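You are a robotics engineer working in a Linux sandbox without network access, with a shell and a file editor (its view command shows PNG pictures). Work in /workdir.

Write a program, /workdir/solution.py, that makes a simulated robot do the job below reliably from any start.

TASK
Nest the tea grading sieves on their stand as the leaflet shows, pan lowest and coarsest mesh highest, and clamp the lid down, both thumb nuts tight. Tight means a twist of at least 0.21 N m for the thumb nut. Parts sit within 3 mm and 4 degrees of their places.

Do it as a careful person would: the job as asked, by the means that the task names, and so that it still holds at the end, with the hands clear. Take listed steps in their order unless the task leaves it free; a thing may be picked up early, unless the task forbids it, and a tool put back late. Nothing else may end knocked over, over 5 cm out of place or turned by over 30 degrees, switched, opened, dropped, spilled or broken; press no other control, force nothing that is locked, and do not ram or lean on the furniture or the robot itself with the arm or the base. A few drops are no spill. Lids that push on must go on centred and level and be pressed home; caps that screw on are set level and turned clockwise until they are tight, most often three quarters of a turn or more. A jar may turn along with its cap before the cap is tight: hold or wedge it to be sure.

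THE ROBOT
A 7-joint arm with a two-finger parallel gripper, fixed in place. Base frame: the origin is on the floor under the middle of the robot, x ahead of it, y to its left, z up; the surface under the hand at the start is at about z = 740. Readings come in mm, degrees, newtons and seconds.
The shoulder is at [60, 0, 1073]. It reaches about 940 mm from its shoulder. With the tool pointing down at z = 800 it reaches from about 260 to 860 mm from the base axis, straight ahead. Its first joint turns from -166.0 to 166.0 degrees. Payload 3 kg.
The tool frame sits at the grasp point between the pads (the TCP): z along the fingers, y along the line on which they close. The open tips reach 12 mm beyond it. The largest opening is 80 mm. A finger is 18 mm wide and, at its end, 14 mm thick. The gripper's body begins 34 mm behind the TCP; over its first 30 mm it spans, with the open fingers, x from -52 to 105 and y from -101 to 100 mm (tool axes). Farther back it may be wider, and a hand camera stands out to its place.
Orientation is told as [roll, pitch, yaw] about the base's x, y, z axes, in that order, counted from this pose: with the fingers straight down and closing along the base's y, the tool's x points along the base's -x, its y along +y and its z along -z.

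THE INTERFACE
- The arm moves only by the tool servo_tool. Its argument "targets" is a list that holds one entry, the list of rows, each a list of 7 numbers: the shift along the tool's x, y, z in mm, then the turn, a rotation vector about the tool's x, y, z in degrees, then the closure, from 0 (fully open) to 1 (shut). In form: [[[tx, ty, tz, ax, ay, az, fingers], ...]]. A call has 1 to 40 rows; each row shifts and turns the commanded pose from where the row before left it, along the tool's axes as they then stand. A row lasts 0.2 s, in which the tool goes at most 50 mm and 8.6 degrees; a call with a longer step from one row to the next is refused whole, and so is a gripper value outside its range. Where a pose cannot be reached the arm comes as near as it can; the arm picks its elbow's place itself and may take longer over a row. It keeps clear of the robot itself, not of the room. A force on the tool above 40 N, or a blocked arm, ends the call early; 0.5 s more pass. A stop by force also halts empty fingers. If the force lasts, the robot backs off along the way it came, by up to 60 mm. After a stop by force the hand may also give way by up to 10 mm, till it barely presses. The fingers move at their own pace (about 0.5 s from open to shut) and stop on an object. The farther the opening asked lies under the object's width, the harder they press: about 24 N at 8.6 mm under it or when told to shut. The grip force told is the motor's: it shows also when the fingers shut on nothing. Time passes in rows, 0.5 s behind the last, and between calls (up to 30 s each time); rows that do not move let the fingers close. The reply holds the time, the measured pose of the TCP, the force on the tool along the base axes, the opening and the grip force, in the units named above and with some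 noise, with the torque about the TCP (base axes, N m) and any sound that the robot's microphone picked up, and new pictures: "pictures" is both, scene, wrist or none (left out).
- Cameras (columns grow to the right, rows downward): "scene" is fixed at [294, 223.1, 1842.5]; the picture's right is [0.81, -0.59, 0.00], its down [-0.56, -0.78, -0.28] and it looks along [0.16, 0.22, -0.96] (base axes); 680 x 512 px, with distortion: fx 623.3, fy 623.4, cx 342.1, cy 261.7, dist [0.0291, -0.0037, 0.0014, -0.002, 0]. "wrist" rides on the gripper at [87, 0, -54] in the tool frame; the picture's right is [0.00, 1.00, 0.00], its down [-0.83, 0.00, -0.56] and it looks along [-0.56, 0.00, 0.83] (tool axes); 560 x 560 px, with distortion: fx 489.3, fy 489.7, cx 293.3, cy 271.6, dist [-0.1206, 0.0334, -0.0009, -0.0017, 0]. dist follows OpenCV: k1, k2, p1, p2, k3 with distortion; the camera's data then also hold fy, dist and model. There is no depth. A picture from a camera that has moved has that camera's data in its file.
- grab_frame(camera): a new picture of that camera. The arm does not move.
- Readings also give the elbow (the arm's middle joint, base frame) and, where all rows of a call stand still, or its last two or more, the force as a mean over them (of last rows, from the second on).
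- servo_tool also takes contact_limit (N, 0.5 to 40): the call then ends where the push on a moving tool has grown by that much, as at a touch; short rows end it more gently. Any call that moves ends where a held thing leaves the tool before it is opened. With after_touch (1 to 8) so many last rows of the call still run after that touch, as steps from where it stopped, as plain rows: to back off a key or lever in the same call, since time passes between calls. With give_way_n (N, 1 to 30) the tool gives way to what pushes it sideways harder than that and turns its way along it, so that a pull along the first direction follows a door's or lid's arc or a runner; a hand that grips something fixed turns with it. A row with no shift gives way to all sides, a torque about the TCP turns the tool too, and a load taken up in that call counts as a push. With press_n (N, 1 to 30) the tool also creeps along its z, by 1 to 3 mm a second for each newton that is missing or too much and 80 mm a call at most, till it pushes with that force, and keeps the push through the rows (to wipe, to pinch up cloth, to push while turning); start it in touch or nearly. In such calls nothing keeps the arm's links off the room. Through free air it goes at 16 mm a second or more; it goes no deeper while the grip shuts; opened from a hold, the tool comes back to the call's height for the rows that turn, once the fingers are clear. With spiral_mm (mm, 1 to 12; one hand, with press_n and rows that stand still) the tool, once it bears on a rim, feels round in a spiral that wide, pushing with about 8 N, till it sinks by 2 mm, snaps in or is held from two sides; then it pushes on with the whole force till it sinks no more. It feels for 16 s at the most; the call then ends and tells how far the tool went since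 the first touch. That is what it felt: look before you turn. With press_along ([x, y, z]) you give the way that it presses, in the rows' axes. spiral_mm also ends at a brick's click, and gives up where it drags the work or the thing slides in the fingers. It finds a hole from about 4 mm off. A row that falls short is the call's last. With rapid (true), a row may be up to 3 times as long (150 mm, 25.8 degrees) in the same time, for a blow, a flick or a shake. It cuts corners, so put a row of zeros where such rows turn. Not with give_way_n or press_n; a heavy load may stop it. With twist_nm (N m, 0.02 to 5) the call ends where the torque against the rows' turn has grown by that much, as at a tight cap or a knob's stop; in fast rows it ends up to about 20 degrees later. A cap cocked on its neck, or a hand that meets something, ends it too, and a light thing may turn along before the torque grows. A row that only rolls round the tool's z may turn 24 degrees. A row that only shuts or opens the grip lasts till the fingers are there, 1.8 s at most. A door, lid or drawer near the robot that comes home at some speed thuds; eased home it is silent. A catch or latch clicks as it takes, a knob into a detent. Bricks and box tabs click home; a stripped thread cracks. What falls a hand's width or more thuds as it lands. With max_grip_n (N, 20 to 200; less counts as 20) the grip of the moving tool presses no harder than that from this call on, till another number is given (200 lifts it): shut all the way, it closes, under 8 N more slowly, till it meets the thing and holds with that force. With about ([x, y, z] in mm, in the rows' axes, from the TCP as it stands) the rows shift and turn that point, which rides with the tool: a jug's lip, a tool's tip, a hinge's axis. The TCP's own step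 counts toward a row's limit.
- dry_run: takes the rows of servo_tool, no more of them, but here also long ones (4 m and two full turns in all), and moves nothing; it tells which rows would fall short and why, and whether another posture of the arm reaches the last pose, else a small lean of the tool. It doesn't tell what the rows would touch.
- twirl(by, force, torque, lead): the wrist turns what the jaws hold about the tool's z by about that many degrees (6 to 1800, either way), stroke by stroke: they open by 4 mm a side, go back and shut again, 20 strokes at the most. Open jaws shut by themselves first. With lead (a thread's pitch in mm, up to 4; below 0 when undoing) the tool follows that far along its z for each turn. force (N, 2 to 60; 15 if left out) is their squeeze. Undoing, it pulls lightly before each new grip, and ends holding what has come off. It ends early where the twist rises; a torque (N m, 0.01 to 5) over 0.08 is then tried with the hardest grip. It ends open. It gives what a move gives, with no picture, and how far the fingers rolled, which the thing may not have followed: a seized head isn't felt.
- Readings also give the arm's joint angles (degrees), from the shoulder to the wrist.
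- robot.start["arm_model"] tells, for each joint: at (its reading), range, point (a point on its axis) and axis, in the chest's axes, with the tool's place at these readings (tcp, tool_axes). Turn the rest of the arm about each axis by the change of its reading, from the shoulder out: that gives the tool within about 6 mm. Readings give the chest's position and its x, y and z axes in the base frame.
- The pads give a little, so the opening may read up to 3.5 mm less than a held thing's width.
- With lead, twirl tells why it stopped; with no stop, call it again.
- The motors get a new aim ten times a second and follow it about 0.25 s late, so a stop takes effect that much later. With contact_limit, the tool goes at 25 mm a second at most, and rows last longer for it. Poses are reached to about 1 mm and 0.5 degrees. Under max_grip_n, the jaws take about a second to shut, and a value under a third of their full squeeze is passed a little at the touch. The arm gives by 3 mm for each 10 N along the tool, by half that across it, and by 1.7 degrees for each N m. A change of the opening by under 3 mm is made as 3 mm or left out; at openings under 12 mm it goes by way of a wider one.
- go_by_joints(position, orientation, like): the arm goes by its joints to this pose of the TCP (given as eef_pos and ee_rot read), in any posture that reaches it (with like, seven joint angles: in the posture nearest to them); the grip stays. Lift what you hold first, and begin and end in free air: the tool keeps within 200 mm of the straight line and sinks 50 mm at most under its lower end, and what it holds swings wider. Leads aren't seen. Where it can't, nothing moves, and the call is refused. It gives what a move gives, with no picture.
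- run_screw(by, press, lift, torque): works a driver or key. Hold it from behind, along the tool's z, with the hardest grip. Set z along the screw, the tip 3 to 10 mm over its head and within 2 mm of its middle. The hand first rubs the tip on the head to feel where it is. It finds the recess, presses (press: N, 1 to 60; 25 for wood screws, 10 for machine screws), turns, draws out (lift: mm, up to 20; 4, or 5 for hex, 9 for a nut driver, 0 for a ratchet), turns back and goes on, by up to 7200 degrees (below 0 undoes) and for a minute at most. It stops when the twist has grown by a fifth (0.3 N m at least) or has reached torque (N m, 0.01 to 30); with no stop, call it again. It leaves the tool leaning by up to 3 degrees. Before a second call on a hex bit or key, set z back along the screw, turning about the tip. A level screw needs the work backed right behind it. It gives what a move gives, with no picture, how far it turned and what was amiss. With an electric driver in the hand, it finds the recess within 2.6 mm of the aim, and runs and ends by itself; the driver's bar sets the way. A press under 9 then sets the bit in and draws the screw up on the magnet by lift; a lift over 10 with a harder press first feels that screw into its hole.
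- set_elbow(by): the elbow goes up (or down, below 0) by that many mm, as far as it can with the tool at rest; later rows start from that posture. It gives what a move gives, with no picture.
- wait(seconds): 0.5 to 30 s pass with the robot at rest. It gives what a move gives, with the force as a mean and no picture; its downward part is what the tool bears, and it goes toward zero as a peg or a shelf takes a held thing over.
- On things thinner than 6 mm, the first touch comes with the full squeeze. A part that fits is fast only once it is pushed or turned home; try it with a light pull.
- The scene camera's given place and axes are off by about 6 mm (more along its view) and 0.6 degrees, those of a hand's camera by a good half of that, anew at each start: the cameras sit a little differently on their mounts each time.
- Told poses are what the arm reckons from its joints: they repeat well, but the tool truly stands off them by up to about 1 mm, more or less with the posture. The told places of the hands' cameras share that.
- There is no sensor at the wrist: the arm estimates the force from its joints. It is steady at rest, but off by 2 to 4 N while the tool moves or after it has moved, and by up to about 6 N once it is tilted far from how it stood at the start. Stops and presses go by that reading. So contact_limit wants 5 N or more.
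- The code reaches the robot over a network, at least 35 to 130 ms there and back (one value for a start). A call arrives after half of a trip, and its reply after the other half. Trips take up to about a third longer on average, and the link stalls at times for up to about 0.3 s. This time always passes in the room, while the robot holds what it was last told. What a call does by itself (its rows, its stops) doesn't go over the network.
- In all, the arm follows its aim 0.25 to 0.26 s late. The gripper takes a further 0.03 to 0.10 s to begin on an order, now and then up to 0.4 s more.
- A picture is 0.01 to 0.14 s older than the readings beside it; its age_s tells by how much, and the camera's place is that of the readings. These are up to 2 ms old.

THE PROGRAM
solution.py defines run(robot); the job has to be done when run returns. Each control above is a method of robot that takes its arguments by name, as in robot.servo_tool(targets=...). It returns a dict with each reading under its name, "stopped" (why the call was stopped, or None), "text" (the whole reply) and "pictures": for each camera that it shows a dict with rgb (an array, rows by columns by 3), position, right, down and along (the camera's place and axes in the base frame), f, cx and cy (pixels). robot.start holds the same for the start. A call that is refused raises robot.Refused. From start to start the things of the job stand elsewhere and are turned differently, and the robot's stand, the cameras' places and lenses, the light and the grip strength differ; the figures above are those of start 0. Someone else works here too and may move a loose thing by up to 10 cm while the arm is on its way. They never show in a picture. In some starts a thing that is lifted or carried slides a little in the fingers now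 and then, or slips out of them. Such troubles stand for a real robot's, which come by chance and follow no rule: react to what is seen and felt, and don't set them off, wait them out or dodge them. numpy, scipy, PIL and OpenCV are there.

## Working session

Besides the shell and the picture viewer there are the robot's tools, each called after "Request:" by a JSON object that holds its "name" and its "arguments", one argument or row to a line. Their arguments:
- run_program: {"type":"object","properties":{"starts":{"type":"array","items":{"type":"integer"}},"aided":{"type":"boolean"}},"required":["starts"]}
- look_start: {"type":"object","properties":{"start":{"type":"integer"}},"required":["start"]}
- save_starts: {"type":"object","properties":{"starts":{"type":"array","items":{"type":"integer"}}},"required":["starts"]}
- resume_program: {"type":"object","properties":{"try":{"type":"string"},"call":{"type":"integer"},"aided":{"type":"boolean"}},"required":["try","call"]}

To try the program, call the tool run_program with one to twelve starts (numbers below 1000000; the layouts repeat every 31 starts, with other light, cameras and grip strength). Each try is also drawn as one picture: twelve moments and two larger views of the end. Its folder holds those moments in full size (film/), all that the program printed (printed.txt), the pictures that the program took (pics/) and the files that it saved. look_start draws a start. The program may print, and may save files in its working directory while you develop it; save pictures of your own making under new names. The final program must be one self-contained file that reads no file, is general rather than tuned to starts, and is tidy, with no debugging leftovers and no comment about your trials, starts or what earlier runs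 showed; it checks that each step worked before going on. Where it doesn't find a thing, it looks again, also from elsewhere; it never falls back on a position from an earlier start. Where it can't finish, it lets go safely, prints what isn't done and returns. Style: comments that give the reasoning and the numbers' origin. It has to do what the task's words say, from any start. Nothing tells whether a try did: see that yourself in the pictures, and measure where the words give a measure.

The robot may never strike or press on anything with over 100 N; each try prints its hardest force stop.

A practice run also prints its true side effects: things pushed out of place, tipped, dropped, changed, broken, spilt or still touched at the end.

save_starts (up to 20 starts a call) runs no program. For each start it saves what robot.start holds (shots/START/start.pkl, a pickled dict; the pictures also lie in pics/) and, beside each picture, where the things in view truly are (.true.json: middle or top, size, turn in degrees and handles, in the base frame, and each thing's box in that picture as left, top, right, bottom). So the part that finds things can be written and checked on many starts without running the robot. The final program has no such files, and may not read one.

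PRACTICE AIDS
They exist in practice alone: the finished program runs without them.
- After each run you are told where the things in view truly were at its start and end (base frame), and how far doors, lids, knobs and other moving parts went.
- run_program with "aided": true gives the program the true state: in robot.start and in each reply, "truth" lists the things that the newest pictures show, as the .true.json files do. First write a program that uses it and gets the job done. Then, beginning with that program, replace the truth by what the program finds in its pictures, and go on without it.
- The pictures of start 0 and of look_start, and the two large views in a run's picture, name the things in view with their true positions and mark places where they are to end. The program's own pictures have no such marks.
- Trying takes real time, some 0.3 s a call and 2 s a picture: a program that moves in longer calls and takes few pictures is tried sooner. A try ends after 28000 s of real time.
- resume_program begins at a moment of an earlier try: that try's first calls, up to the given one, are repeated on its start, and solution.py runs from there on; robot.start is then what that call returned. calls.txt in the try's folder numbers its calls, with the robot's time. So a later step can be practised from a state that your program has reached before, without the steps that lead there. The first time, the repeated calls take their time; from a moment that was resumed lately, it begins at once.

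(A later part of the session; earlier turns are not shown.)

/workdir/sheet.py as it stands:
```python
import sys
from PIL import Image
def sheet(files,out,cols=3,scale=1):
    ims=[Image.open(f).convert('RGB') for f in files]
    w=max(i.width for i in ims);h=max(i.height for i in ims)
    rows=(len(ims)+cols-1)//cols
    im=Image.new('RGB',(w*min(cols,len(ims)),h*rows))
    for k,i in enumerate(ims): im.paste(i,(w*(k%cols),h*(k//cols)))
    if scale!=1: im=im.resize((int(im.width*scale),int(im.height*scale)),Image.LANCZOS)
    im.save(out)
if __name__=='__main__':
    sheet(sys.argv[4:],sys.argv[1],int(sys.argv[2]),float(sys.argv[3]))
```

```bash
cd /workdir; head -48 runs/005_start9/printed.txt | tail -n +2| cut -c1-170; ls runs/005_start9/pics/*.png | xargs -n1 basename | tr '\n' ' '
```

```text
move [ 450 -200 1050] got [ 449.5 -199.4 1050.1] [-0.2, 0.1, 0.1] None F [-1.9, -0.3, -0.7] M [-0.1, 0.03, 0.05] w 80.0 0.2
move [ 585.8 -193.1  828.8] got [ 587.2 -192.8  829.5] [0.2, -41.9, -20.4] None F [-0.1, 0.3, -0.4] M [0.03, -0.13, 0.05] w 80.0 0.0
move [ 450 -200 1050] got [ 447.7 -201.2 1049.3] [0.0, -0.3, 0.1] None F [2.6, -0.4, -1.8] M [-0.08, 0.5, -0.1] w 80.0 0.0
move [ 653.6 -217.6 1050. ] got [ 654.7 -217.1 1049.4] [0.2, -0.2, 70.0] None F [-0.9, 1.5, 1.9] M [-0.29, -0.09, -0.1] w 24.2 0.1
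move [ 653.6 -217.6  800. ] got [ 653.2 -219.4  799.7] [0.0, 0.2, 69.9] None F [0.5, 1.1, -0.3] M [-0.25, 0.21, -0.06] w 24.2 0.1
move [ 653.6 -217.6  800. ] got [ 654.1 -217.1  800. ] [-0.1, 0.2, 70.0] None F [-0.1, 1.1, -0.9] M [-0.23, 0.09, -0.1] w 24.2 0.0
move [ 653.6 -217.6  800. ] got [ 654.  -217.3  800. ] [0.1, -0.3, 69.5] None F [0.2, 1.7, -0.7] M [-0.32, 0.13, -0.1] w 24.2 0.2
move [ 653.6 -217.6  765. ] got [ 653.2 -217.9  765.5] [0.0, 0.2, 70.0] None F [0.3, 0.8, 1.2] M [-0.08, 0.12, -0.1] w 24.2 0.0
grip 1 at [ 653.4 -217.9  765.7] [-0.2, 0.2, 70.0] None F [0.7, 0.9, 1.7] M [-0.13, 0.02, -0.08] w 3.9 30.2
move [ 653.6 -217.6  800. ] got [ 653.6 -217.7  799.9] [0.3, -0.2, 69.9] None F [0.8, 0.2, -3.4] M [0.01, 0.18, -0.03] w 3.9 30.5
[{'name': 'brass pan', 'centre': [699.0, -236.0, 790.0], 'size': [104.0, 104.0, 32.0], 'yaw': -92.0, 'tilt': 1, 'foot_top_z': [773.0, 807.0]}]
move [ 653.6 -217.6 1030. ] got [ 652.8 -216.7 1029.4] [0.2, 0.3, 69.9] None F [-0.7, -0.1, -2.0] M [-0.16, 0.11, -0.04] w 3.9 29.8
move [ 608.5  113.  1030. ] got [ 608.4  113.4 1030.8] [-0.4, -0.2, 89.8] None F [0.0, 0.5, -2.5] M [-0.15, 0.11, -0.02] w 3.9 30.4
move [608.5 113.  802. ] got [609.4 111.6 801.4] [-0.4, 0.2, 90.0] None F [0.0, 0.6, -1.2] M [-0.21, 0.17, 0.04] w 3.9 30.3
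move [608.5 113.  789. ] got [608.  113.1 788.4] [0.3, 0.3, 90.0] None F [0.3, 0.7, -0.4] M [-0.05, 0.16, -0.17] w 3.9 30.5
move [608.5 113.  789. ] got [608.6 113.  789.3] [0.0, -0.3, 89.9] None F [-1.2, 0.6, -0.8] M [-0.07, -0.09, -0.15] w 3.9 30.0
move [608.5 113.  789. ] got [608.6 112.9 789.2] [0.0, -0.3, 90.0] None F [-1.2, 0.5, -0.9] M [-0.06, -0.11, -0.15] w 3.9 30.2
  truth [('brass pan', [658.0, 112.0, 779.0], 1, -72.0)]
move [608.5 113.  787. ] got [608.5 113.  786.4] [0.1, 0.2, 90.5] None F [-0.6, 0.5, -0.5] M [-0.05, 0.04, -0.16] w 3.9 30.2
move [608.5 113.  785. ] got [608.6 113.1 784.9] [0.2, 0.2, 90.0] None F [-0.2, 1.1, 0.6] M [-0.08, -0.03, -0.2] w 3.9 30.3
move [608.5 113.  783. ] got [608.7 113.3 783.6] [-0.2, -0.2, 89.8] None F [1.3, 2.3, -0.3] M [-0.1, 0.05, -0.14] w 3.9 30.0
move [608.5 113.  781. ] got [609.1 113.4 781.8] [-0.3, -0.2, 89.9] None F [2.3, 3.4, 1.1] M [-0.11, 0.07, -0.11] w 3.9 30.2
move [608.5 113.  779. ] got [608.8 113.1 781.2] [-0.3, 0.4, 90.0] None F [-0.4, 2.6, 7.6] M [-0.34, -0.24, -0.19] w 3.9 30.3
  truth [('brass pan', [659.0, 112.0, 772.0], 0, -72.0)]
grip 0.7 at [608.9 113.  781.3] [-0.4, 0.4, 90.1] None F [-0.6, -0.2, 2.0] M [-0.12, -0.04, -0.24] w 23.7 0.0
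  truth [('brass pan', [659.0, 112.0, 772.0], 0, -72.0)]
move [ 608.5  113.  1030. ] got [ 610.4  111.9 1026.5] [0.8, -0.1, 90.0] None F [0.0, -1.6, -0.8] M [0.12, 0.2, 0.11] w 23.7 0.1
[{'name': 'brass pan', 'centre': [659.0, 112.0, 772.0], 'size': [104.0, 104.0, 32.0], 'yaw': -72.0, 'tilt': 0, 'foot_top_z': [756.0, 788.0]}]
move [ 652.   269.1 1050. ] got [ 652.6  269.4 1050.2] [0.0, 0.2, 114.4] None F [-3.0, -1.5, -0.2] M [0.13, -0.2, -0.08] w 23.7 0.1
move [652.  269.1 800. ] got [651.7 268.9 799. ] [-0.1, 0.0, 114.4] None F [-0.7, -0.6, 0.1] M [0.18, 0.14, -0.12] w 23.7 0.0
move [652.  269.1 800. ] got [651.7 269.2 800.6] [-0.2, 0.0, 114.4] None F [-0.8, 0.2, -0.6] M [0.09, 0.09, -0.13] w 23.7 0.0
move [652.  269.1 800. ] got [652.4 269.4 800.8] [0.3, -0.2, 114.4] None F [-1.2, 0.2, -1.1] M [0.04, 0.02, -0.15] w 23.7 0.0
move [652.  269.1 765. ] got [651.7 268.5 764.3] [-0.1, 0.0, 114.4] None F [1.2, -0.5, 0.6] M [-0.09, 0.21, -0.21] w 23.7 0.0
grip 1 at [651.7 268.6 764.4] [-0.2, 0.0, 114.4] None F [1.3, -0.1, 0.5] M [-0.07, 0.18, -0.18] w 2.8 30.3
move [652.  269.1 800. ] got [652.  269.4 799.9] [0.0, 0.0, 114.4] None F [0.2, -0.2, -4.1] M [0.12, 0.0, -0.13] w 2.8 30.4
[{'name': 'blue sieve', 'centre': [698.0, 289.0, 791.0], 'size': [104.0, 104.0, 32.0], 'yaw': -92.0, 'tilt': 0, 'foot_top_z': [775.0, 808.0]}]
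move [ 652.   269.1 1030. ] got [ 652.5  270.3 1030.5] [0.0, 0.0, 114.7] None F [-0.6, -1.8, -2.0] M [-0.03, -0.05, -0.03] w 2.8 30.0
move [ 608.5  113.  1030. ] got [ 607.8  112.8 1030. ] [0.0, 0.0, 89.8] None F [0.9, 3.4, -2.5] M [-0.43, 0.26, -0.12] w 2.8 29.6
move [608.5 113.  828. ] got [609.6 112.5 827.4] [0.0, 0.0, 89.9] None F [-0.8, 1.0, -1.4] M [-0.19, 0.1, -0.21] w 2.8 29.3
move [608.5 113.  815. ] got [607.9 112.7 814.5] [0.1, 0.0, 90.0] None F [0.2, 0.1, -0.4] M [-0.11, 0.08, -0.2] w 2.8 30.3
move [608.5 113.  815. ] got [608.9 112.8 815.2] [0.1, 0.0, 90.0] None F [-0.2, 0.3, -1.7] M [-0.14, 0.05, -0.18] w 2.8 30.0
move [608.5 113.  815. ] got [609.  113.7 814.6] [0.1, 0.0, 90.0] None F [0.0, -0.4, -1.1] M [-0.08, 0.12, -0.14] w 2.8 29.6
  truth [('blue sieve', [658.0, 112.0, 806.0], 1, -116.0)]
move [608.5 113.  813. ] got [607.8 112.7 813.5] [-0.4, 0.0, 90.5] None F [-0.2, 0.9, -1.0] M [-0.16, 0.11, -0.15] w 2.8 29.8
move [608.5 113.  811. ] got [608.8 112.8 811. ] [0.3, 0.0, 89.6] None F [-1.5, 0.5, -0.5] M [-0.09, -0.03, -0.12] w 2.8 30.4
move [608.5 113.  809. ] got [607.8 112.8 809.3] [-0.1, 0.0, 90.1] None F [-1.5, 0.2, -1.1] M [-0.06, 0.0, -0.06] w 2.8 30.4
move [608.5 113.  807. ] got [608.5 113.4 806.5] [-0.1, 0.0, 90.1] None F [-1.4, 0.8, -1.0] M [-0.13, 0.02, -0.05] w 2.8 29.9
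000_scene.png 000_wrist.png 002_wrist.png 010_wrist.png 011_wrist.png 012_scene.png 012_wrist.png 014_wrist.png 020_wrist.png 027_wrist.png 030_wrist.png 031_scene.png 031_wrist.png 037_wrist.png 038_wrist.png 039_scene.png 039_wrist.png 041_wrist.png 047_wrist.png 057_wrist.png 059_wrist.png 060_scene.png 060_wrist.png 
```

```bash
cd /workdir; d=runs/005_start9/pics; python3 sheet.py v/a.png 3 0.8 $d/{002,011,020,031,037,038,041,047,060}_wrist.png
```

```text
(no output)
```

View /workdir/v/a.png

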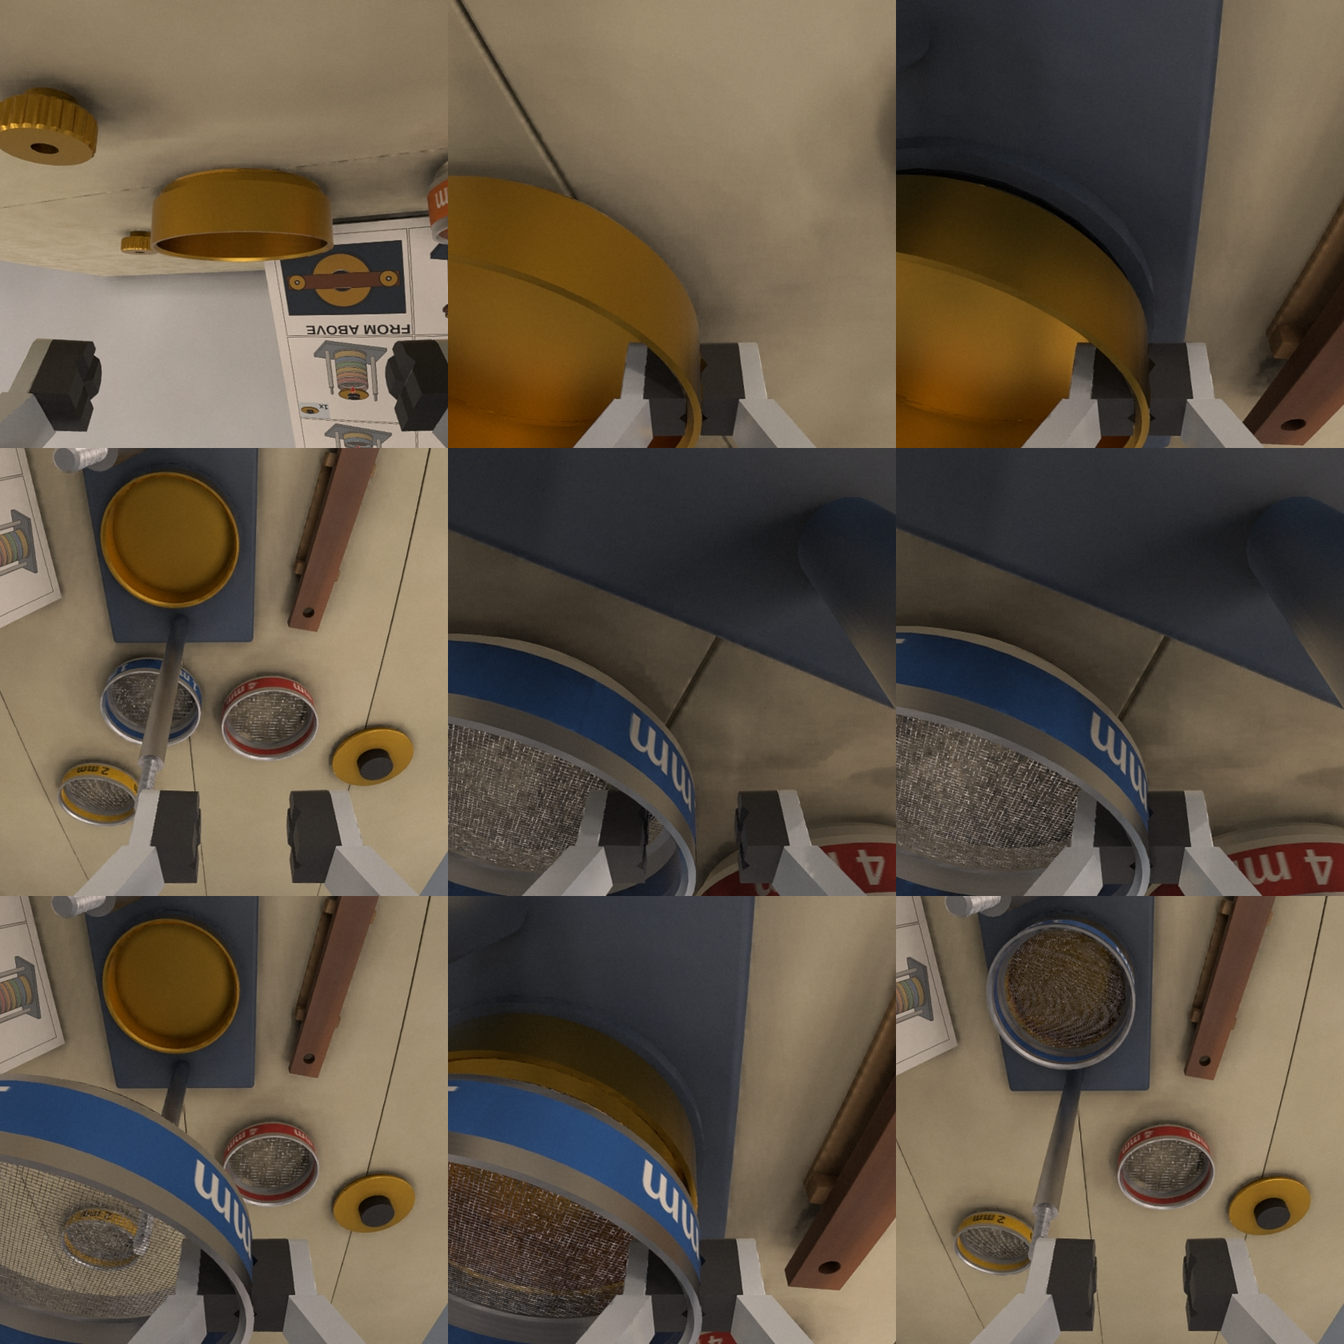

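```bash
cd /workdir; cat > lib1.py <<'E'
import numpy as np, cv2, pickle
from scipy.spatial.transform import Rotation as Rot
np.set_printoptions(precision=2,suppress=True)
R0=np.diag([-1.,1.,-1.])
def rpy2R(r): return Rot.from_euler('xyz',r,degrees=True).as_matrix()@R0
def Rz(a): return Rot.from_euler('z',a,degrees=True).as_matrix()
def Ry(a): return Rot.from_euler('y',a,degrees=True).as_matrix()
def Rx(a): return Rot.from_euler('x',a,degrees=True).as_matrix()
def down(yaw,pitch=0): return Rz(yaw)@Ry(pitch)@R0
def unit(a): return np.array([np.cos(np.radians(a)),np.sin(np.radians(a)),0])
def at(p,z): return np.array([p[0],p[1],z],float)
class Arm:
    def __init__(s,robot):
        s.r=robot; s.take(robot.start); s.grip=1-robot.start['width']/80 if robot.start['finger_force']<5 else 1.; s.grip=max(0,s.grip); s.sync()
    def sync(s): s.pc=s.p.copy(); s.Rc=s.R.copy()
    def take(s,rep):
        s.rep=rep; s.p=np.array(rep['eef_pos'],float); s.R=rpy2R(rep['ee_rot']); return rep
    def rows(s,p,R,step=45,rstep=8):
        d=np.asarray(p,float)-s.pc; rv=Rot.from_matrix(s.Rc.T@R).as_rotvec(degrees=True)
        n=max(1,int(np.ceil(max(np.linalg.norm(d)/step,np.linalg.norm(rv)/rstep))))
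        out=[];Rc=s.Rc.copy();dR=Rot.from_rotvec(rv/n,degrees=True).as_matrix()
        for i in range(n):
            out.append([*map(float,Rc.T@d/n),*map(float,rv/n),s.grip]);Rc=Rc@dR
        return out
    def say(s,tag):
        rep=s.rep
        print(tag,'t',rep['time'],s.p,'err',s.p-s.pc,Rot.from_matrix(s.R@s.Rc.T).as_rotvec(degrees=True).round(1),rep['stopped'],'F',rep.get('mean force',rep['wrist_force']),'M',rep['moment'],'w',rep['width'],rep['finger_force'])
    def move(s,p,R=None,step=45,rstep=8,still=0,**kw):
        R=s.Rc if R is None else R
        rows=s.rows(p,R,step,rstep)+[[0,0,0,0,0,0,s.grip]]*still
        while len(rows)>40:
            s.take(s.r.servo_tool(targets=[rows[:40]]));rows=rows[40:]
        rep=s.take(s.r.servo_tool(targets=[rows],**kw)); s.pc=np.array(p,float); s.Rc=R.copy()
        s.say('move')
        if rep['stopped'] or 'press_n' in kw: print(rep['text']); s.sync()
        return rep
    def setgrip(s,g,n=3,**kw):
        s.grip=float(g)
        rep=s.take(s.r.servo_tool(targets=[[[0,0,0,0,0,0,s.grip]]*n],**kw)); s.say('grip')
        return rep
    def look(s,target,dist,yaw,pitch=0,**kw):
        R=down(yaw,pitch); al=R@np.array([-0.5627,0,0.8267]); cam=np.asarray(target,float)-dist*al
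        return s.move(cam-R@np.array([87,0,-54.]),R,still=2,**kw)
def truth(a,name,cam='scene'):
    r=a.r.grab_frame(camera=cam)
    l=[t for t in r['truth'] if t['name']==name]
    print('  truth',[(t['name'],t['centre'],t['tilt'],t['yaw']) for t in l])
    return l
E
cat > e3.py <<'E'
def run(robot):
    a=Arm(robot)
    a.move([520,-100,1000],down(0))
    for k in range(4): a.move(a.pc,still=1)
    for k in range(6): a.move(a.pc+[0.3,0,0],still=1)
    for k in range(6): a.move(a.pc+[0,0,-2],still=1)
    for k in range(4): a.move(a.pc+[0,0,-10],step=2,still=0)
    for k in range(3): a.move(a.pc+[0,0,10],contact_limit=6)
    T={t['name']:t for t in robot.grab_frame(camera='scene')['truth']}
    T.update({t['name']:t for t in robot.start['truth'] if t['name'] not in T})
    S=np.array(T['sieve stand']['centre']); sy=T['sieve stand']['yaw']+90; n=unit(sy)
    top=756
    for name in ['brass pan','blue sieve','green sieve','yellow sieve','orange sieve','red sieve']:
        P=np.array(T[name]['centre']); az=np.degrees(np.arctan2(P[1],P[0]-60)); 
        if name=='blue sieve': az=55
        u=unit(az)
        g=P-50.3*u; R=down(az+90); a.grip=0.7
        if name=='yellow sieve': R=Rot.from_rotvec(-15*unit(az+90),degrees=True).as_matrix()@R
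        a.move(at(g,1030),R)
        a.move(at(g,800),R)
        l=truth(a,name,'wrist')
        if l: g=np.array(l[0]['centre'])-50.3*u
        a.move(at(g,800),R)
        a.move(at(g,765),R,step=10,still=1)
        a.setgrip(1,pictures='wrist'); print(a.rep['joint angles'],[t for t in a.rep['truth'] if t['name']==name])
        a.move(at(g,1030),R)
        q=S-50.3*n; R=down(sy+90)
        a.move(at(q,1030),R)
        a.move(at(q,top+25+10),R,step=30,still=1)
        truth(a,name,'wrist')
        a.move(at(q,top+25-5),R,step=2,contact_limit=6)
        a.move(a.pc,still=1)
        a.setgrip(.7); truth(a,name,'wrist')
        a.move(at(q,1030),R,step=30)
        top+=24
    name='sieve lid'
    P=np.array(T[name]['centre']); R=down(90); a.grip=0.2
    a.move(at(P,1030),R); a.move(at(P,800),R)
    l=truth(a,name,'wrist')
    if l: P=np.array(l[0]['centre'])
    a.move(at(P,800),R);a.move(at(P,764),R,step=10);a.setgrip(1,pictures='wrist')
    a.move(at(P,1030),R); R=down(sy+90); a.move(at(S,1030),R); a.move(at(S,935),R,step=20,pictures='wrist')
    a.move(at(S,915),R,step=2,contact_limit=6); a.setgrip(.2); truth(a,name,'wrist')
    a.move(at(S,1030),R,pictures='both')
    name='clamp bar'
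    P=np.array(T[name]['centre']); R=down(T[name]['yaw']+180); a.grip=0.3
    a.move(at(P,1030),R); a.move(at(P,800),R); truth(a,name,'wrist')
    a.move(at(P,760),R,step=10);a.setgrip(1,pictures='wrist')
    a.move(at(P,1030),R); R=down(sy+90); a.move(at(S,1030),R,pictures='wrist'); a.move(at(S,975),R,step=20,pictures='both'); print(a.rep['truth'])
E
cat lib1.py e3.py > solution.py
```

```text
(no output)
```

Request:
{"name": "run_program", "arguments": {
  "starts": [9],
  "aided": true
}}

```text
start 9: the program ran to its end; ended at 182 s after 136 calls; force stops 5, the hardest at 134 N; side effects: none; picture: runs/006_start9/film.png
truly, at the start (base frame, mm): sieve stand middle [659.0, 113.0, 849.0], turned -90.0 degrees; brass pan middle [701.0, -235.0, 756.0], turned -90.0 degrees; blue sieve middle [698.0, 290.0, 756.0], turned -90.0 degrees; green sieve middle [497.0, -97.0, 756.0], turned -64.0 degrees; yellow sieve middle [788.0, 448.0, 756.0], turned -136.0 degrees; orange sieve middle [699.0, -81.0, 756.0], turned -85.0 degrees; red sieve middle [572.0, 315.0, 756.0], turned -94.0 degrees; sieve lid middle [436.0, 393.0, 753.0], turned 176.0 degrees; clamp bar middle [528.0, 103.0, 758.0], turned -101.0 degrees; thumb nut middle [575.0, -258.0, 748.0], turned 31.0 degrees; thumb nut middle [769.0, -352.0, 748.0], turned -101.0 degrees; bar rest middle [528.0, 103.0, 746.0], turned -101.0 degrees
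truly, at the end (base frame, mm): sieve stand middle [660.0, 113.0, 849.0], turned -91.0 degrees; brass pan middle [659.0, 113.0, 772.0], turned -47.0 degrees; blue sieve middle [698.0, 290.0, 756.0], turned -90.0 degrees; green sieve middle [660.0, 113.0, 796.0], turned -51.0 degrees; yellow sieve middle [660.0, 113.0, 820.0], turned -169.0 degrees; orange sieve middle [661.0, 113.0, 844.0], turned -79.0 degrees; red sieve middle [662.0, 113.0, 868.0], turned -127.0 degrees; sieve lid middle [662.0, 113.0, 889.0], turned 176.0 degrees; clamp bar middle [528.0, 103.0, 758.0], turned -101.0 degrees; thumb nut middle [575.0, -258.0, 748.0], turned 31.0 degrees; thumb nut middle [769.0, -352.0, 748.0], turned -101.0 degrees; bar rest middle [528.0, 103.0, 746.0], turned -101.0 degrees; leaflet middle [870.0, -37.0, 873.0], turned -90.0 degrees
 row 5: the force on the tool passed its limit at 50 N (the readings are from after the stop); the commanded pose is now the measured one
grip t 177.9 [533.8 104.4 843.9] err [-0.6  0.   1.8] [-0.   1.3  0. ] None F [0.31, 0.0, 2.71] M [-0.08, -0.02, -0.04] w 0.0 23.0
move t 179.4 [ 531.7  103.2 1031.3] err [3.7 0.2 1.3] [-0.1  1.5  0.1] None F [0.6, 1.6, -0.8] M [-0.27, 0.26, -0.02] w 0.0 23.7
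move t 180.8 [ 663.6  113.2 1027.4] err [ 4.6  0.2 -2.6] [0.2 1.6 0.2] None F [-0.6, -0.4, 0.7] M [0.04, 0.05, -0.11] w 0.0 23.3
move t 181.9 [662.1 113.  972.4] err [ 3.1  0.  -2.6] [-0.   1.7  0.2] None F [-0.5, 0.0, 0.9] M [0.04, 0.17, -0.12] w 0.0 23.3
[{'name': 'sieve stand', 'centre': [660.0, 113.0, 849.0], 'size': [210.0, 136.0, 219.0], 'yaw': -91.0, 'tilt': 0, 'foot_top_z': [740.0, 959.0]}, {'name': 'brass pan', 'centre': [659.0, 113.0, 772.0], 'size': [104.0, 104.0, 32.0], 'yaw': -47.0, 'tilt': 0, 'foot_top_z': [756.0, 788.0]}, {'name': 'blue sieve', 'centre': [698.0, 290.0, 756.0], 'size': [104.0, 104.0, 32.0], 'yaw': -90.0, 'tilt': 0, 'foot_top_z': [740.0, 772.0]}, {'name': 'green sieve', 'centre': [660.0, 113.0, 796.0], 'size': [104.0, 104.0, 32.0], 'yaw': -51.0, 'tilt': 0, 'foot_top_z': [780.0, 812.0]}, {'name': 'yellow sieve', 'centre': [660.0, 113.0, 820.0], 'size': [104.0, 104.0, 32.0], 'yaw': -169.0, 'tilt': 0, 'foot_top_z': [804.0, 836.0]}, {'name': 'orange sieve', 'centre': [661.0, 113.0, 844.0], 'size': [104.0, 104.0, 32.0], 'yaw': -79.0, 'tilt': 0, 'foot_top_z': [828.0, 860.0]}, {'name': 'red sieve', 'centre': [662.0, 113.0, 868.0], 'size': [104.0, 104.0, 32.0], 'yaw': -127.0, 'tilt': 0, 'foot_top_z': [852.0, 884.0]}, {'name': 'sieve lid', 'centre': [662.0, 113.0, 889.0], 'size': [104.0, 104.0, 27.0], 'yaw': 176.0, 'tilt': 0, 'foot_top_z': [876.0, 903.0]}, {'name': 'clamp bar', 'centre': [528.0, 103.0, 758.0], 'size': [196.0, 28.0, 10.0], 'yaw': -101.0, 'tilt': 0, 'foot_top_z': [753.0, 763.0]}, {'name': 'thumb nut', 'centre': [575.0, -258.0, 748.0], 'size': [32.0, 32.0, 17.0], 'yaw': 31.0, 'tilt': 0, 'foot_top_z': [740.0, 757.0]}, {'name': 'thumb nut', 'centre': [769.0, -352.0, 748.0], 'size': [32.0, 32.0, 17.0], 'yaw': -101.0, 'tilt': 0, 'foot_top_z':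 [740.0, 757.0]}, {'name': 'bar rest', 'centre': [528.0, 103.0, 746.0], 'size': [100.0, 40.0, 13.0], 'yaw': -101.0, 'tilt': 0, 'foot_top_z': [740.0, 753.0]}, {'name': 'leaflet', 'centre': [870.0, -37.0, 873.0], 'size': [420.0, 193.0, 265.0], 'yaw': -90.0, 'tilt': 0, 'foot_top_z': [740.0, 1005.0]}]
```

```bash
cd /workdir; grep -E "^(move|grip|  truth|stopped|sound|\[)" runs/006_start9/printed.txt | cut -c1-165 | awk 'NR<=112' | sed 's/ M \[[^]]*\]//'
```

```text
move t 2.1 [ 519.  -100.5  999.8] err [-1.  -0.5 -0.2] [-0.1 -0.   0.2] None F [-0.4, 1.2, 2.8] w 80.0 0.2
move t 3.8 [ 519.9  -99.5 1000.2] err [-0.1  0.5  0.2] [-0.1 -0.   0.2] None F [-0.32, 1.21, 2.54] w 80.0 0.1
move t 4.7 [ 519.9  -99.6 1000.2] err [-0.1  0.4  0.2] [-0.1 -0.   0.2] None F [-0.24, 0.44, 1.51] w 80.0 0.1
move t 5.7 [ 519.9  -99.6 1000.2] err [-0.1  0.4  0.2] [-0.1 -0.   0.2] None F [-0.26, 0.44, 1.5] w 80.0 0.0
move t 6.7 [ 519.9  -99.6 1000.2] err [-0.1  0.4  0.2] [-0.1 -0.   0.2] None F [-0.26, 0.42, 1.51] w 80.0 0.1
move t 7.6 [ 519.9  -99.6 1000.2] err [-0.4  0.4  0.2] [-0.1 -0.   0.2] None F [-0.3, 0.3, 1.5] w 80.0 0.0
move t 8.5 [ 520.9  -99.6 1000.5] err [0.3 0.4 0.5] [-0.1 -0.   0.2] None F [-0.6, 0.5, 1.2] w 80.0 0.1
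move t 9.5 [ 520.9  -99.6 1000.5] err [0.  0.4 0.5] [-0.1 -0.   0.2] None F [-0.6, 0.6, 1.2] w 80.0 0.1
move t 10.4 [ 520.9  -99.6 1000.5] err [-0.3  0.4  0.5] [-0.1 -0.   0.2] None F [-0.5, 0.7, 1.1] w 80.0 0.1
move t 11.4 [ 522.1  -99.8 1000.1] err [0.6 0.2 0.1] [-0.1 -0.   0.2] None F [-1.1, 0.3, 1.0] w 80.0 0.1
move t 12.3 [ 522.1  -99.8 1000.2] err [0.3 0.2 0.2] [-0.1 -0.   0.2] None F [-1.2, 0.4, 1.0] w 80.0 0.1
move t 13.3 [521.8 -99.7 998.2] err [0.  0.3 0.2] [-0.1 -0.   0.2] None F [-0.8, 0.2, 1.7] w 80.0 0.1
move t 14.2 [521.9 -99.5 996.2] err [0.1 0.5 0.2] [-0.1 -0.   0.2] None F [-0.6, 0.5, 1.9] w 80.0 0.0
move t 15.2 [522.  -99.6 994.2] err [0.2 0.4 0.2] [-0.1 -0.   0.2] None F [-0.1, 0.4, 2.7] w 80.0 0.1
move t 16.1 [521.4 -99.9 992.2] err [-0.4  0.1  0.2] [-0.1  0.1  0.2] None F [0.2, -0.5, 2.9] w 80.0 0.0
move t 17.1 [521.9 -99.7 990.1] err [0.1 0.3 0.1] [-0.1  0.1  0.2] None F [0.0, -0.6, 2.9] w 80.0 0.1
move t 18.0 [521.5 -99.6 988.3] err [-0.3  0.4  0.3] [-0.1 -0.   0.2] None F [0.2, -0.8, 2.3] w 80.0 0.1
move t 19.5 [521.8 -99.7 978.1] err [0.  0.3 0.1] [-0.1  0.1  0.2] None F [-0.3, -0.5, 0.8] w 80.0 0.0
move t 21.1 [ 522.  -100.   967.9] err [ 0.2  0.  -0.1] [-0.1  0.1  0.2] None F [-0.1, -0.1, -0.4] w 80.0 0.1
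move t 22.6 [ 521.5 -100.   957.9] err [-0.3  0.  -0.1] [-0.1  0.1  0.2] None F [-0.5, -0.4, 0.7] w 80.0 0.0
move t 24.2 [ 521.8 -100.   947.8] err [ 0.   0.  -0.2] [-0.1  0.1  0.2] None F [-1.1, 0.3, 1.9] w 80.0 0.2
move t 25.1 [ 521.6 -100.   957.9] err [-0.2  0.  -0.1] [-0.1  0.1  0.2] None F [-0.9, 0.4, -0.9] w 80.0 0.1
move t 26.1 [ 521.6 -100.   968.1] err [-0.2  0.   0.1] [-0.1 -0.   0.2] None F [-1.9, -0.5, -0.7] w 80.0 0.0
move t 27.0 [521.6 -99.9 978.1] err [-0.2  0.1  0.1] [-0.1 -0.   0.3] None F [-1.9, -1.6, -1.4] w 80.0 0.1
move t 29.4 [ 653.6 -217.9 1029.8] err [-0.17 -0.21 -0.2 ] [0.1 0.4 0.2] None F [0.0, 1.8, -0.1] w 24.2 0.1
move t 31.1 [ 654.2 -217.7  800.7] err [ 0.43 -0.01  0.7 ] [0.1 0.2 0. ] None F [-0.4, 0.7, 0.3] w 24.2 0.0
  truth [('brass pan', [674.0, -285.0, 756.0], 0, -90.0)]
move t 32.1 [ 627.3 -266.7  800.4] err [0.53 0.99 0.4 ] [0.2 0.2 0.1] None F [-0.2, 0.4, -0.6] w 24.2 0.0
move t 33.8 [ 626.3 -267.5  764.8] err [-0.47  0.19 -0.2 ] [0.1 0.2 0.1] None F [0.2, 0.0, -0.1] w 24.2 0.0
grip t 35.1 [ 626.4 -267.8  765.2] err [-0.37 -0.11  0.2 ] [ 0.1 -0.   0. ] None F [0.35, 0.07, -0.41] w 3.0 29.9
[-8.5, 42.7, -16.8, 107.2, 21.2, 33.2, -108.8] [{'name': 'brass pan', 'centre': [672.0, -287.0, 756.0], 'size': [104.0, 104.0, 32.0], 'yaw': -68.0, 'tilt': 0, 'foot_
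move t 36.9 [ 626.1 -267.7 1030.9] err [-0.67 -0.01  0.9 ] [ 0.1  0.3 -0.1] None F [0.4, -0.9, -3.4] w 3.0 30.3
move t 40.0 [ 608.6  112.  1030.1] err [-0.1 -1.   0.1] [0.2 0.1 0.1] None F [-1.1, 0.8, -0.1] w 3.0 29.6
move t 43.1 [608.5 113.6 791.7] err [-0.2  0.6  0.7] [0.2 0.1 0.2] None F [0.6, 0.0, -1.6] w 3.0 30.5
  truth [('brass pan', [658.0, 112.0, 783.0], 0, -47.0)]
move t 45.3 [609.2 113.5 780.9] err [0.5 0.5 4.9] [ 0.2 -0.2  0.3] stopped in row 8: the force on the tool changed by as much as was asked; the commanded pose now li
stopped in row 8: the force on the tool changed by as much as was asked; the commanded pose now lies on the row's line, as far along as the tool got
move t 46.4 [609.  113.7 780.9] err [-0.2  0.2  0. ] [ 0.   0.  -0.1] None F [1.58, 1.83, -0.28] w 3.0 30.0
grip t 47.8 [608.2 113.5 780.5] err [-1.   0.  -0.4] [ 0.  -0.  -0.2] None F [0.77, 1.29, -0.28] w 23.9 0.1
  truth [('brass pan', [659.0, 112.0, 772.0], 0, -47.0)]
move t 50.1 [ 608.5  113.4 1030.7] err [-0.2  0.4  0.7] [-0.3  0.1 -0. ] None F [0.8, -1.4, -2.3] w 23.9 0.0
move t 52.1 [ 670.1  248.7 1029. ] err [ 0.95 -0.1  -1.  ] [-0.5  0.3 -0.1] None F [-0.4, 1.0, -0.2] w 23.9 0.1
move t 53.7 [670.  248.5 891.7] err [ 0.85 -0.3  91.7 ] [-0.9  0.4 -0.4] stopped in row 5: the force on the tool passed its limit at 114 N (the readings are from aft
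stopped in row 5: the force on the tool passed its limit at 114 N (the readings are from after the stop); the commanded pose is now the measured one
  truth [('blue sieve', [698.0, 290.0, 756.0], 0, -90.0)]
move t 55.0 [672.2 251.4 833.7] err [ 3.05  2.6  33.7 ] [-3.  -1.4 -1. ] stopped in row 3: the force on the tool passed its limit at 134 N (the readings are from aft
stopped in row 3: the force on the tool passed its limit at 134 N (the readings are from after the stop); the commanded pose is now the measured one
move t 56.2 [675.  252.9 832.8] err [ 5.85  4.1  67.8 ] [-3.2 -2.2 -1.2] stopped in row 4: the force on the tool passed its limit at 44 N (the readings are from afte
stopped in row 4: the force on the tool passed its limit at 44 N (the readings are from after the stop); the commanded pose is now the measured one
grip t 57.6 [674.7 253.2 833.1] err [-0.3  0.3  0.3] [0.3 0.1 0. ] None F [0.88, 1.39, 0.51] w 0.0 23.2
[24.0, 37.7, -1.2, 101.0, -4.1, 40.6, -117.6] [{'name': 'blue sieve', 'centre': [698.0, 290.0, 756.0], 'size': [104.0, 104.0, 32.0], 'yaw': -90.0, 'tilt': 0, 'foot_t
move t 59.1 [ 669.4  246.7 1030.5] err [ 0.25 -2.1   0.5 ] [ 0.5 -0.1  0.2] None F [-0.8, 0.2, -2.4] w 0.0 23.8
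move t 61.1 [ 609.5  110.3 1028.4] err [ 0.8 -2.7 -1.6] [ 0.9 -0.1 -0. ] None F [-0.1, 0.4, 0.5] w 0.0 23.5
move t 63.4 [608.8 112.9 813. ] err [ 0.1 -0.1 -2. ] [0.8 0.  0.3] None F [0.4, 2.4, -0.2] w 0.0 23.5
  truth [('blue sieve', [698.0, 290.0, 756.0], 0, -90.0)]
move t 65.8 [609.3 112.9 800.5] err [ 0.6 -0.1  0.5] [0.8 0.  0.3] stopped in row 8: the force on the tool changed by as much as was asked; the commanded pose now li
stopped in row 8: the force on the tool changed by as much as was asked; the commanded pose now lies on the row's line, as far along as the tool got
move t 66.7 [609.3 112.9 800.5] err [0. 0. 0.] [0. 0. 0.] None F [0.86, 2.3, 2.13] w 0.0 23.4
grip t 68.1 [609.3 112.9 800.5] err [0. 0. 0.] [0. 0. 0.] None F [0.9, 2.31, 1.93] w 23.9 0.2
  truth [('blue sieve', [698.0, 290.0, 756.0], 0, -90.0)]
move t 70.3 [ 608.5  114.  1030.5] err [-0.2  1.   0.5] [-0.2  0.1 -0.2] None F [0.6, 1.5, -1.3] w 23.9 0.0
move t 72.2 [ 446.9  -85.3 1030.8] err [-1.   0.8  0.8] [ 0.2 -0.1 -0.3] None F [1.0, 0.4, 1.8] w 23.9 0.3
move t 73.9 [446.8 -85.9 800.5] err [-1.1  0.2  0.5] [ 0.1 -0.  -0.2] None F [1.9, 1.2, -0.2] w 23.9 0.0
  truth [('green sieve', [497.0, -97.0, 756.0], 0, -64.0)]
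move t 74.7 [446.8 -85.5 800.8] err [-1.1  0.6  0.8] [ 0.1 -0.1 -0.2] None F [1.77, 1.01, -0.22] w 23.9 0.0
move t 76.2 [447.2 -85.3 765.8] err [-0.7  0.8  0.8] [ 0.1 -0.1 -0.2] None F [0.5, 0.5, 0.5] w 23.9 0.1
grip t 77.6 [447.3 -85.4 765.9] err [-0.6  0.7  0.9] [ 0.1 -0.2 -0.3] None F [0.27, -0.03, 0.73] w 3.7 30.0
[0.7, 19.7, -8.1, 153.4, 22.3, 7.4, -106.3] [{'name': 'green sieve', 'centre': [495.0, -98.0, 756.0], 'size': [104.0, 104.0, 32.0], 'yaw': -65.0, 'tilt': 0, 'foot_to
move t 79.3 [ 446.9  -85.1 1030.9] err [-1.   1.   0.9] [ 0.1  0.1 -0.3] None F [-0.3, 1.5, -2.5] w 3.7 30.2
move t 81.2 [ 608.5  115.3 1030.4] err [-0.2  2.3  0.4] [-0.  -0.1 -0.2] None F [-0.1, -1.9, -2.3] w 3.7 30.3
move t 83.3 [608.4 113.  839.1] err [-0.3  0.   0.1] [-0.1  0.  -0.1] None F [-0.4, 1.5, -1.8] w 3.7 30.3
  truth [('green sieve', [658.0, 112.0, 829.0], 1, -52.0)]
move t 85.5 [608.4 113.4 824.4] err [-0.3  0.4  0.4] [-0.1  0.  -0.1] None F [-0.1, 0.8, -1.5] w 3.7 29.8
move t 86.4 [608.4 113.3 824.5] err [-0.3  0.3  0.5] [-0.1  0.  -0.1] None F [-0.17, 0.74, -1.34] w 3.7 29.5
grip t 87.8 [608.4 113.4 824.5] err [-0.3  0.4  0.5] [-0.1  0.  -0.1] None F [-0.21, 0.84, -0.63] w 23.7 0.0
  truth [('green sieve', [660.0, 113.0, 796.0], 0, -51.0)]
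move t 89.9 [ 608.3  113.6 1030.9] err [-0.4  0.6  0.9] [-0.1  0.  -0.2] None F [-1.9, -2.0, -2.2] w 23.7 0.0
move t 92.8 [ 745.8  421.5 1029.6] err [ 0.64 -0.14 -0.4 ] [-0.2 -0.  -0.3] None F [0.9, 2.1, 1.1] w 23.7 0.0
move t 95.3 [746.  421.5 800.2] err [ 0.84 -0.14  0.2 ] [-0.2 -0.  -0.2] None F [0.5, 0.2, -0.9] w 23.7 0.0
  truth [('yellow sieve', [788.0, 448.0, 756.0], 0, -136.0)]
move t 96.1 [746.  421.5 800.3] err [ 0.84 -0.14  0.3 ] [-0.2 -0.  -0.2] None F [0.43, 0.28, -1.04] w 23.7 0.0
move t 97.7 [744.9 421.6 764.7] err [-0.26 -0.04 -0.3 ] [-0.2 -0.  -0.1] None F [0.0, -0.2, 0.8] w 23.7 0.0
grip t 99.0 [744.9 421.6 764.4] err [-0.26 -0.04 -0.6 ] [-0.3  0.1 -0.1] None F [0.52, -0.34, 0.83] w 3.0 30.4
[31.5, 65.3, 0.2, 65.5, -0.7, 34.4, -89.4] [{'name': 'yellow sieve', 'centre': [789.0, 446.0, 767.0], 'size': [104.0, 104.0, 32.0], 'yaw': -138.0, 'tilt': 14, 'foot_
move t 100.8 [ 744.6  421.3 1029.6] err [-0.56 -0.34 -0.4 ] [-0.3  0.1 -0.3] None F [0.0, 1.6, -1.4] w 3.0 29.8
move t 103.7 [ 608.6  114.5 1030.1] err [-0.1  1.5  0.1] [-0.2  0.1 -0.1] None F [-0.8, 1.0, 0.1] w 3.0 29.8
move t 106.3 [608.4 113.9 863.4] err [-0.3  0.9  0.4] [-0.1  0.1 -0. ] None F [1.0, 0.9, -2.4] w 3.0 29.9
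  truth [('yellow sieve', [658.0, 113.0, 853.0], 1, -170.0)]
move t 108.5 [608.  113.6 848.7] err [-0.7  0.6  0.7] [-0.1  0.1 -0. ] None F [1.2, 1.1, -1.1] w 3.0 30.1
move t 109.5 [608.  113.6 848.4] err [-0.7  0.6  0.4] [-0.1  0.1 -0. ] None F [1.23, 1.07, -1.07] w 3.0 30.4
grip t 110.8 [608.  113.6 848.4] err [-0.7  0.6  0.4] [-0.1  0.1 -0. ] None F [1.26, 0.98, -0.29] w 23.9 0.0
  truth [('yellow sieve', [661.0, 113.0, 820.0], 0, -169.0)]
move t 112.8 [ 607.8  113.1 1030.5] err [-0.9  0.1  0.5] [-0.1  0.1 -0.1] None F [0.1, 2.2, -1.1] w 23.9 0.0
move t 114.3 [ 648.4  -73.8 1030.8] err [-0.7   0.87  0.8 ] [ 0.2 -0.1  0.1] None F [1.7, 2.4, -2.8] w 23.9 0.0
move t 116.1 [649.1 -74.2 801.3] err [0.   0.47 1.3 ] [ 0.1 -0.  -0.2] None F [0.8, 0.3, 0.5] w 23.9 0.0
  truth [('orange sieve', [699.0, -81.0, 756.0], 0, -85.0)]
move t 116.9 [648.8 -74.2 801.2] err [-0.3   0.47  1.2 ] [ 0.1 -0.  -0.2] None F [1.01, 0.4, -0.17] w 23.9 0.1
move t 118.5 [648.5 -74.3 765.7] err [-0.6   0.37  0.7 ] [ 0.1 -0.  -0.2] None F [0.1, 0.6, 0.3] w 23.9 0.0
grip t 119.8 [648.6 -74.2 766.1] err [-0.5   0.47  1.1 ] [ 0.1 -0.2 -0.1] None F [0.07, 0.95, 0.82] w 3.0 30.0
[5.2, 37.7, -11.6, 115.5, 15.3, 28.0, -100.3] [{'name': 'orange sieve', 'centre': [698.0, -81.0, 756.0], 'size': [104.0, 104.0, 32.0], 'yaw': -86.0, 'tilt': 0, 'foot
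move t 121.6 [ 647.6  -74.  1031.5] err [-1.5   0.67  1.5 ] [ 0.   0.2 -0.3] None F [-0.4, 3.1, -2.0] w 3.0 29.7
move t 123.9 [ 608.1  113.  1029.9] err [-0.6  0.  -0.1] [0.1 0.1 0. ] None F [-0.5, -0.2, -0.9] w 3.0 29.9
move t 126.3 [608.5 113.5 887.8] err [-0.2  0.5  0.8] [0.1 0.1 0.1] None F [0.3, 0.2, -1.3] w 3.0 30.2
  truth [('orange sieve', [658.0, 113.0, 877.0], 1, -79.0)]
move t 128.6 [608.5 113.7 872.5] err [-0.2  0.7  0.5] [0.1 0.1 0.1] None F [-0.1, 0.5, 0.3] w 3.0 29.8
move t 129.5 [608.6 113.7 872.7] err [-0.1  0.7  0.7] [0.1 0.1 0.1] None F [-0.09, 0.6, 0.24] w 3.0 29.8
grip t 130.8 [608.6 113.8 872.8] err [-0.1  0.8  0.8] [-0.4  0.1  0.1] None F [0.11, 0.17, 0.04] w 24.2 0.1
  truth [('orange sieve', [659.0, 112.0, 847.0], 5, -79.0)]
move t 132.6 [ 608.7  113.7 1030.6] err [0.  0.7 0.6] [-0.4  0.1 -0. ] None F [-0.6, -0.7, -1.1] w 24.2 0.1
move t 134.9 [ 529.1  288.5 1028.7] err [-0.06 -0.14 -1.3 ] [-0.3 -0.2 -0.3] None F [-0.4, 1.5, -0.3] w 24.2 0.0
move t 137.4 [529.  289.1 800. ] err [-0.16  0.46  0.  ] [-0.2 -0.2 -0.2] None F [0.3, -0.8, -0.3] w 24.2 0.0
  truth [('red sieve', [572.0, 315.0, 756.0], 0, -94.0)]
```

```bash
cd /workdir; grep -E "passed|touch" runs/006_start9/printed.txt | cut -c1-220; grep -E "^(move|grip|  truth|stopped|sound)" runs/006_start9/printed.txt | tail -24 | cut -c1-120; python3 -c "
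from PIL import Image
im=Image.open('runs/006_start9/film.png'); print(im.size); im.resize((im.width*2//3,im.height*2//3)).save('v/a.png')"
```

```text
move t 53.7 [670.  248.5 891.7] err [ 0.85 -0.3  91.7 ] [-0.9  0.4 -0.4] stopped in row 5: the force on the tool passed its limit at 114 N (the readings are from after the stop); the commanded pose is now the measured on
stopped in row 5: the force on the tool passed its limit at 114 N (the readings are from after the stop); the commanded pose is now the measured one
move t 55.0 [672.2 251.4 833.7] err [ 3.05  2.6  33.7 ] [-3.  -1.4 -1. ] stopped in row 3: the force on the tool passed its limit at 134 N (the readings are from after the stop); the commanded pose is now the measured on
stopped in row 3: the force on the tool passed its limit at 134 N (the readings are from after the stop); the commanded pose is now the measured one
move t 56.2 [675.  252.9 832.8] err [ 5.85  4.1  67.8 ] [-3.2 -2.2 -1.2] stopped in row 4: the force on the tool passed its limit at 44 N (the readings are from after the stop); the commanded pose is now the measured one
stopped in row 4: the force on the tool passed its limit at 44 N (the readings are from after the stop); the commanded pose is now the measured one
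move t 175.0 [527.4 103.2 852.8] err [-0.6  0.2 52.8] [-0.1 -0.1  0.1] stopped in row 6: the force on the tool passed its limit at 67 N (the readings are from after the stop); the commanded pose is now the measured one F
stopped in row 6: the force on the tool passed its limit at 67 N (the readings are from after the stop); the commanded pose is now the measured one
move t 176.5 [534.4 104.4 842.1] err [ 6.4  1.4 82.1] [ 0.5 -7.7 -0.3] stopped in row 5: the force on the tool passed its limit at 50 N (the readings are from after the stop); the commanded pose is now the measured one F
stopped in row 5: the force on the tool passed its limit at 50 N (the readings are from after the stop); the commanded pose is now the measured one
move t 152.0 [ 608.2  113.5 1030.6] err [-0.5  0.5  0.6] [-0.1  0.   0. ] None F [0.9, -0.8, -1.0] M [0.04, 0.25, -0.14]
move t 154.9 [ 436.6  393.6 1029.5] err [ 0.6  0.6 -0.5] [-0.  -0.1  0. ] None F [-1.0, -1.1, 2.0] M [-0.03, -0.07, -0.2
move t 157.4 [434.9 393.7 798.8] err [-1.1  0.7 -1.2] [ 0.  -0.1  0.2] None F [1.0, 1.6, -0.5] M [-0.34, 0.17, -0.16] w 
  truth [('sieve lid', [436.0, 393.0, 753.0], 0, 176.0)]
move t 158.2 [435.1 393.6 798.9] err [-0.9  0.6 -1.1] [ 0.  -0.1  0.1] None F [0.94, 1.75, -0.52] M [-0.37, 0.18, -0.16]
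move t 159.5 [435.6 393.3 763.2] err [-0.4  0.3 -0.8] [ 0.  -0.2  0.2] None F [1.6, 0.9, 0.8] M [-0.21, 0.0, -0.05] w 63
grip t 160.9 [435.5 393.3 763.3] err [-0.5  0.3 -0.7] [-0.  -0.2 -0.2] None F [1.07, 1.12, -0.06] M [-0.08, 0.07, -0.08]
move t 162.6 [ 435.   393.4 1028.2] err [-1.   0.4 -1.8] [-0.  -0.1 -0.3] None F [-0.6, 0.2, -1.4] M [-0.05, -0.13, -0.1
move t 164.8 [ 658.7  113.5 1028.7] err [-0.3  0.5 -1.3] [-0.1 -0.1 -0.3] None F [1.0, 1.0, -2.8] M [-0.24, 0.17, 0.09] 
move t 166.3 [658.5 113.5 934.1] err [-0.5  0.5 -0.9] [-0.1 -0.1 -0.2] None F [-1.0, 0.8, 1.1] M [-0.18, -0.03, -0.14] w
move t 168.9 [657.9 113.3 914.2] err [-1.1  0.3 -0.8] [-0.1 -0.1 -0.2] None F [-0.3, -0.7, 1.1] M [0.06, 0.12, -0.06] w 
grip t 170.2 [657.9 113.3 914.1] err [-1.1  0.3 -0.9] [-0.1 -0.1 -0.2] None F [-0.33, -1.15, 1.36] M [0.1, 0.08, -0.09] 
  truth [('sieve lid', [660.0, 113.0, 889.0], 0, 176.0)]
move t 171.4 [ 658.2  113.5 1029.5] err [-0.8  0.5 -0.5] [-0.1 -0.1 -0.3] None F [-1.2, 1.9, 0.2] M [-0.16, -0.19, -0.17
move t 173.3 [ 528.   103.5 1029.6] err [ 0.   0.5 -0.4] [-0.1  0.1  0.1] None F [-2.1, -0.3, 0.1] M [-0.02, -0.25, -0.0
move t 175.0 [527.4 103.2 852.8] err [-0.6  0.2 52.8] [-0.1 -0.1  0.1] stopped in row 6: the force on the tool passed it
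stopped in row 6: the force on the tool passed its limit at 67 N (the readings are from after the stop); the commanded p
  truth [('clamp bar', [528.0, 103.0, 758.0], 0, -101.0)]
move t 176.5 [534.4 104.4 842.1] err [ 6.4  1.4 82.1] [ 0.5 -7.7 -0.3] stopped in row 5: the force on the tool passed it
stopped in row 5: the force on the tool passed its limit at 50 N (the readings are from after the stop); the commanded p
grip t 177.9 [533.8 104.4 843.9] err [-0.6  0.   1.8] [-0.   1.3  0. ] None F [0.31, 0.0, 2.71] M [-0.08, -0.02, -0.04] 
move t 179.4 [ 531.7  103.2 1031.3] err [3.7 0.2 1.3] [-0.1  1.5  0.1] None F [0.6, 1.6, -0.8] M [-0.27, 0.26, -0.02] w 
move t 180.8 [ 663.6  113.2 1027.4] err [ 4.6  0.2 -2.6] [0.2 1.6 0.2] None F [-0.6, -0.4, 0.7] M [0.04, 0.05, -0.11] w 
move t 181.9 [662.1 113.  972.4] err [ 3.1  0.  -2.6] [-0.   1.7  0.2] None F [-0.5, 0.0, 0.9] M [0.04, 0.17, -0.12] w 0
(1280, 1000)
```

```bash
cd /workdir; cat > e4.py <<'E'
def run(robot):
    a=Arm(robot)
    a.move([500,90,1250],down(0))
    a.move([760,90,1350],down(0,-90),still=2,pictures='scene'); print(a.rep['joint angles'],a.rep['elbow'])
    R=a.Rc
    for ang in (90,-90,-180):
        if ang==-90: a.move(a.pc,R)
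        a.move([760,90,1350],R@Rz(ang*0.999),still=2,pictures='scene'); print(a.rep['joint angles'],a.rep['elbow'])
    a.move(a.pc,R@Rz(-90))
    a.move(a.pc,R)
    a.grip=0.7
    a.move([620,90,1550],R,still=2,pictures='scene'); print(a.rep['joint angles'],a.rep['elbow'])
    a.move([620,90,1550],R@Rz(-90),still=2,pictures='scene'); print(a.rep['joint angles'],a.rep['elbow'])
E
cat lib1.py e4.py > solution.py
```

```text
(no output)
```

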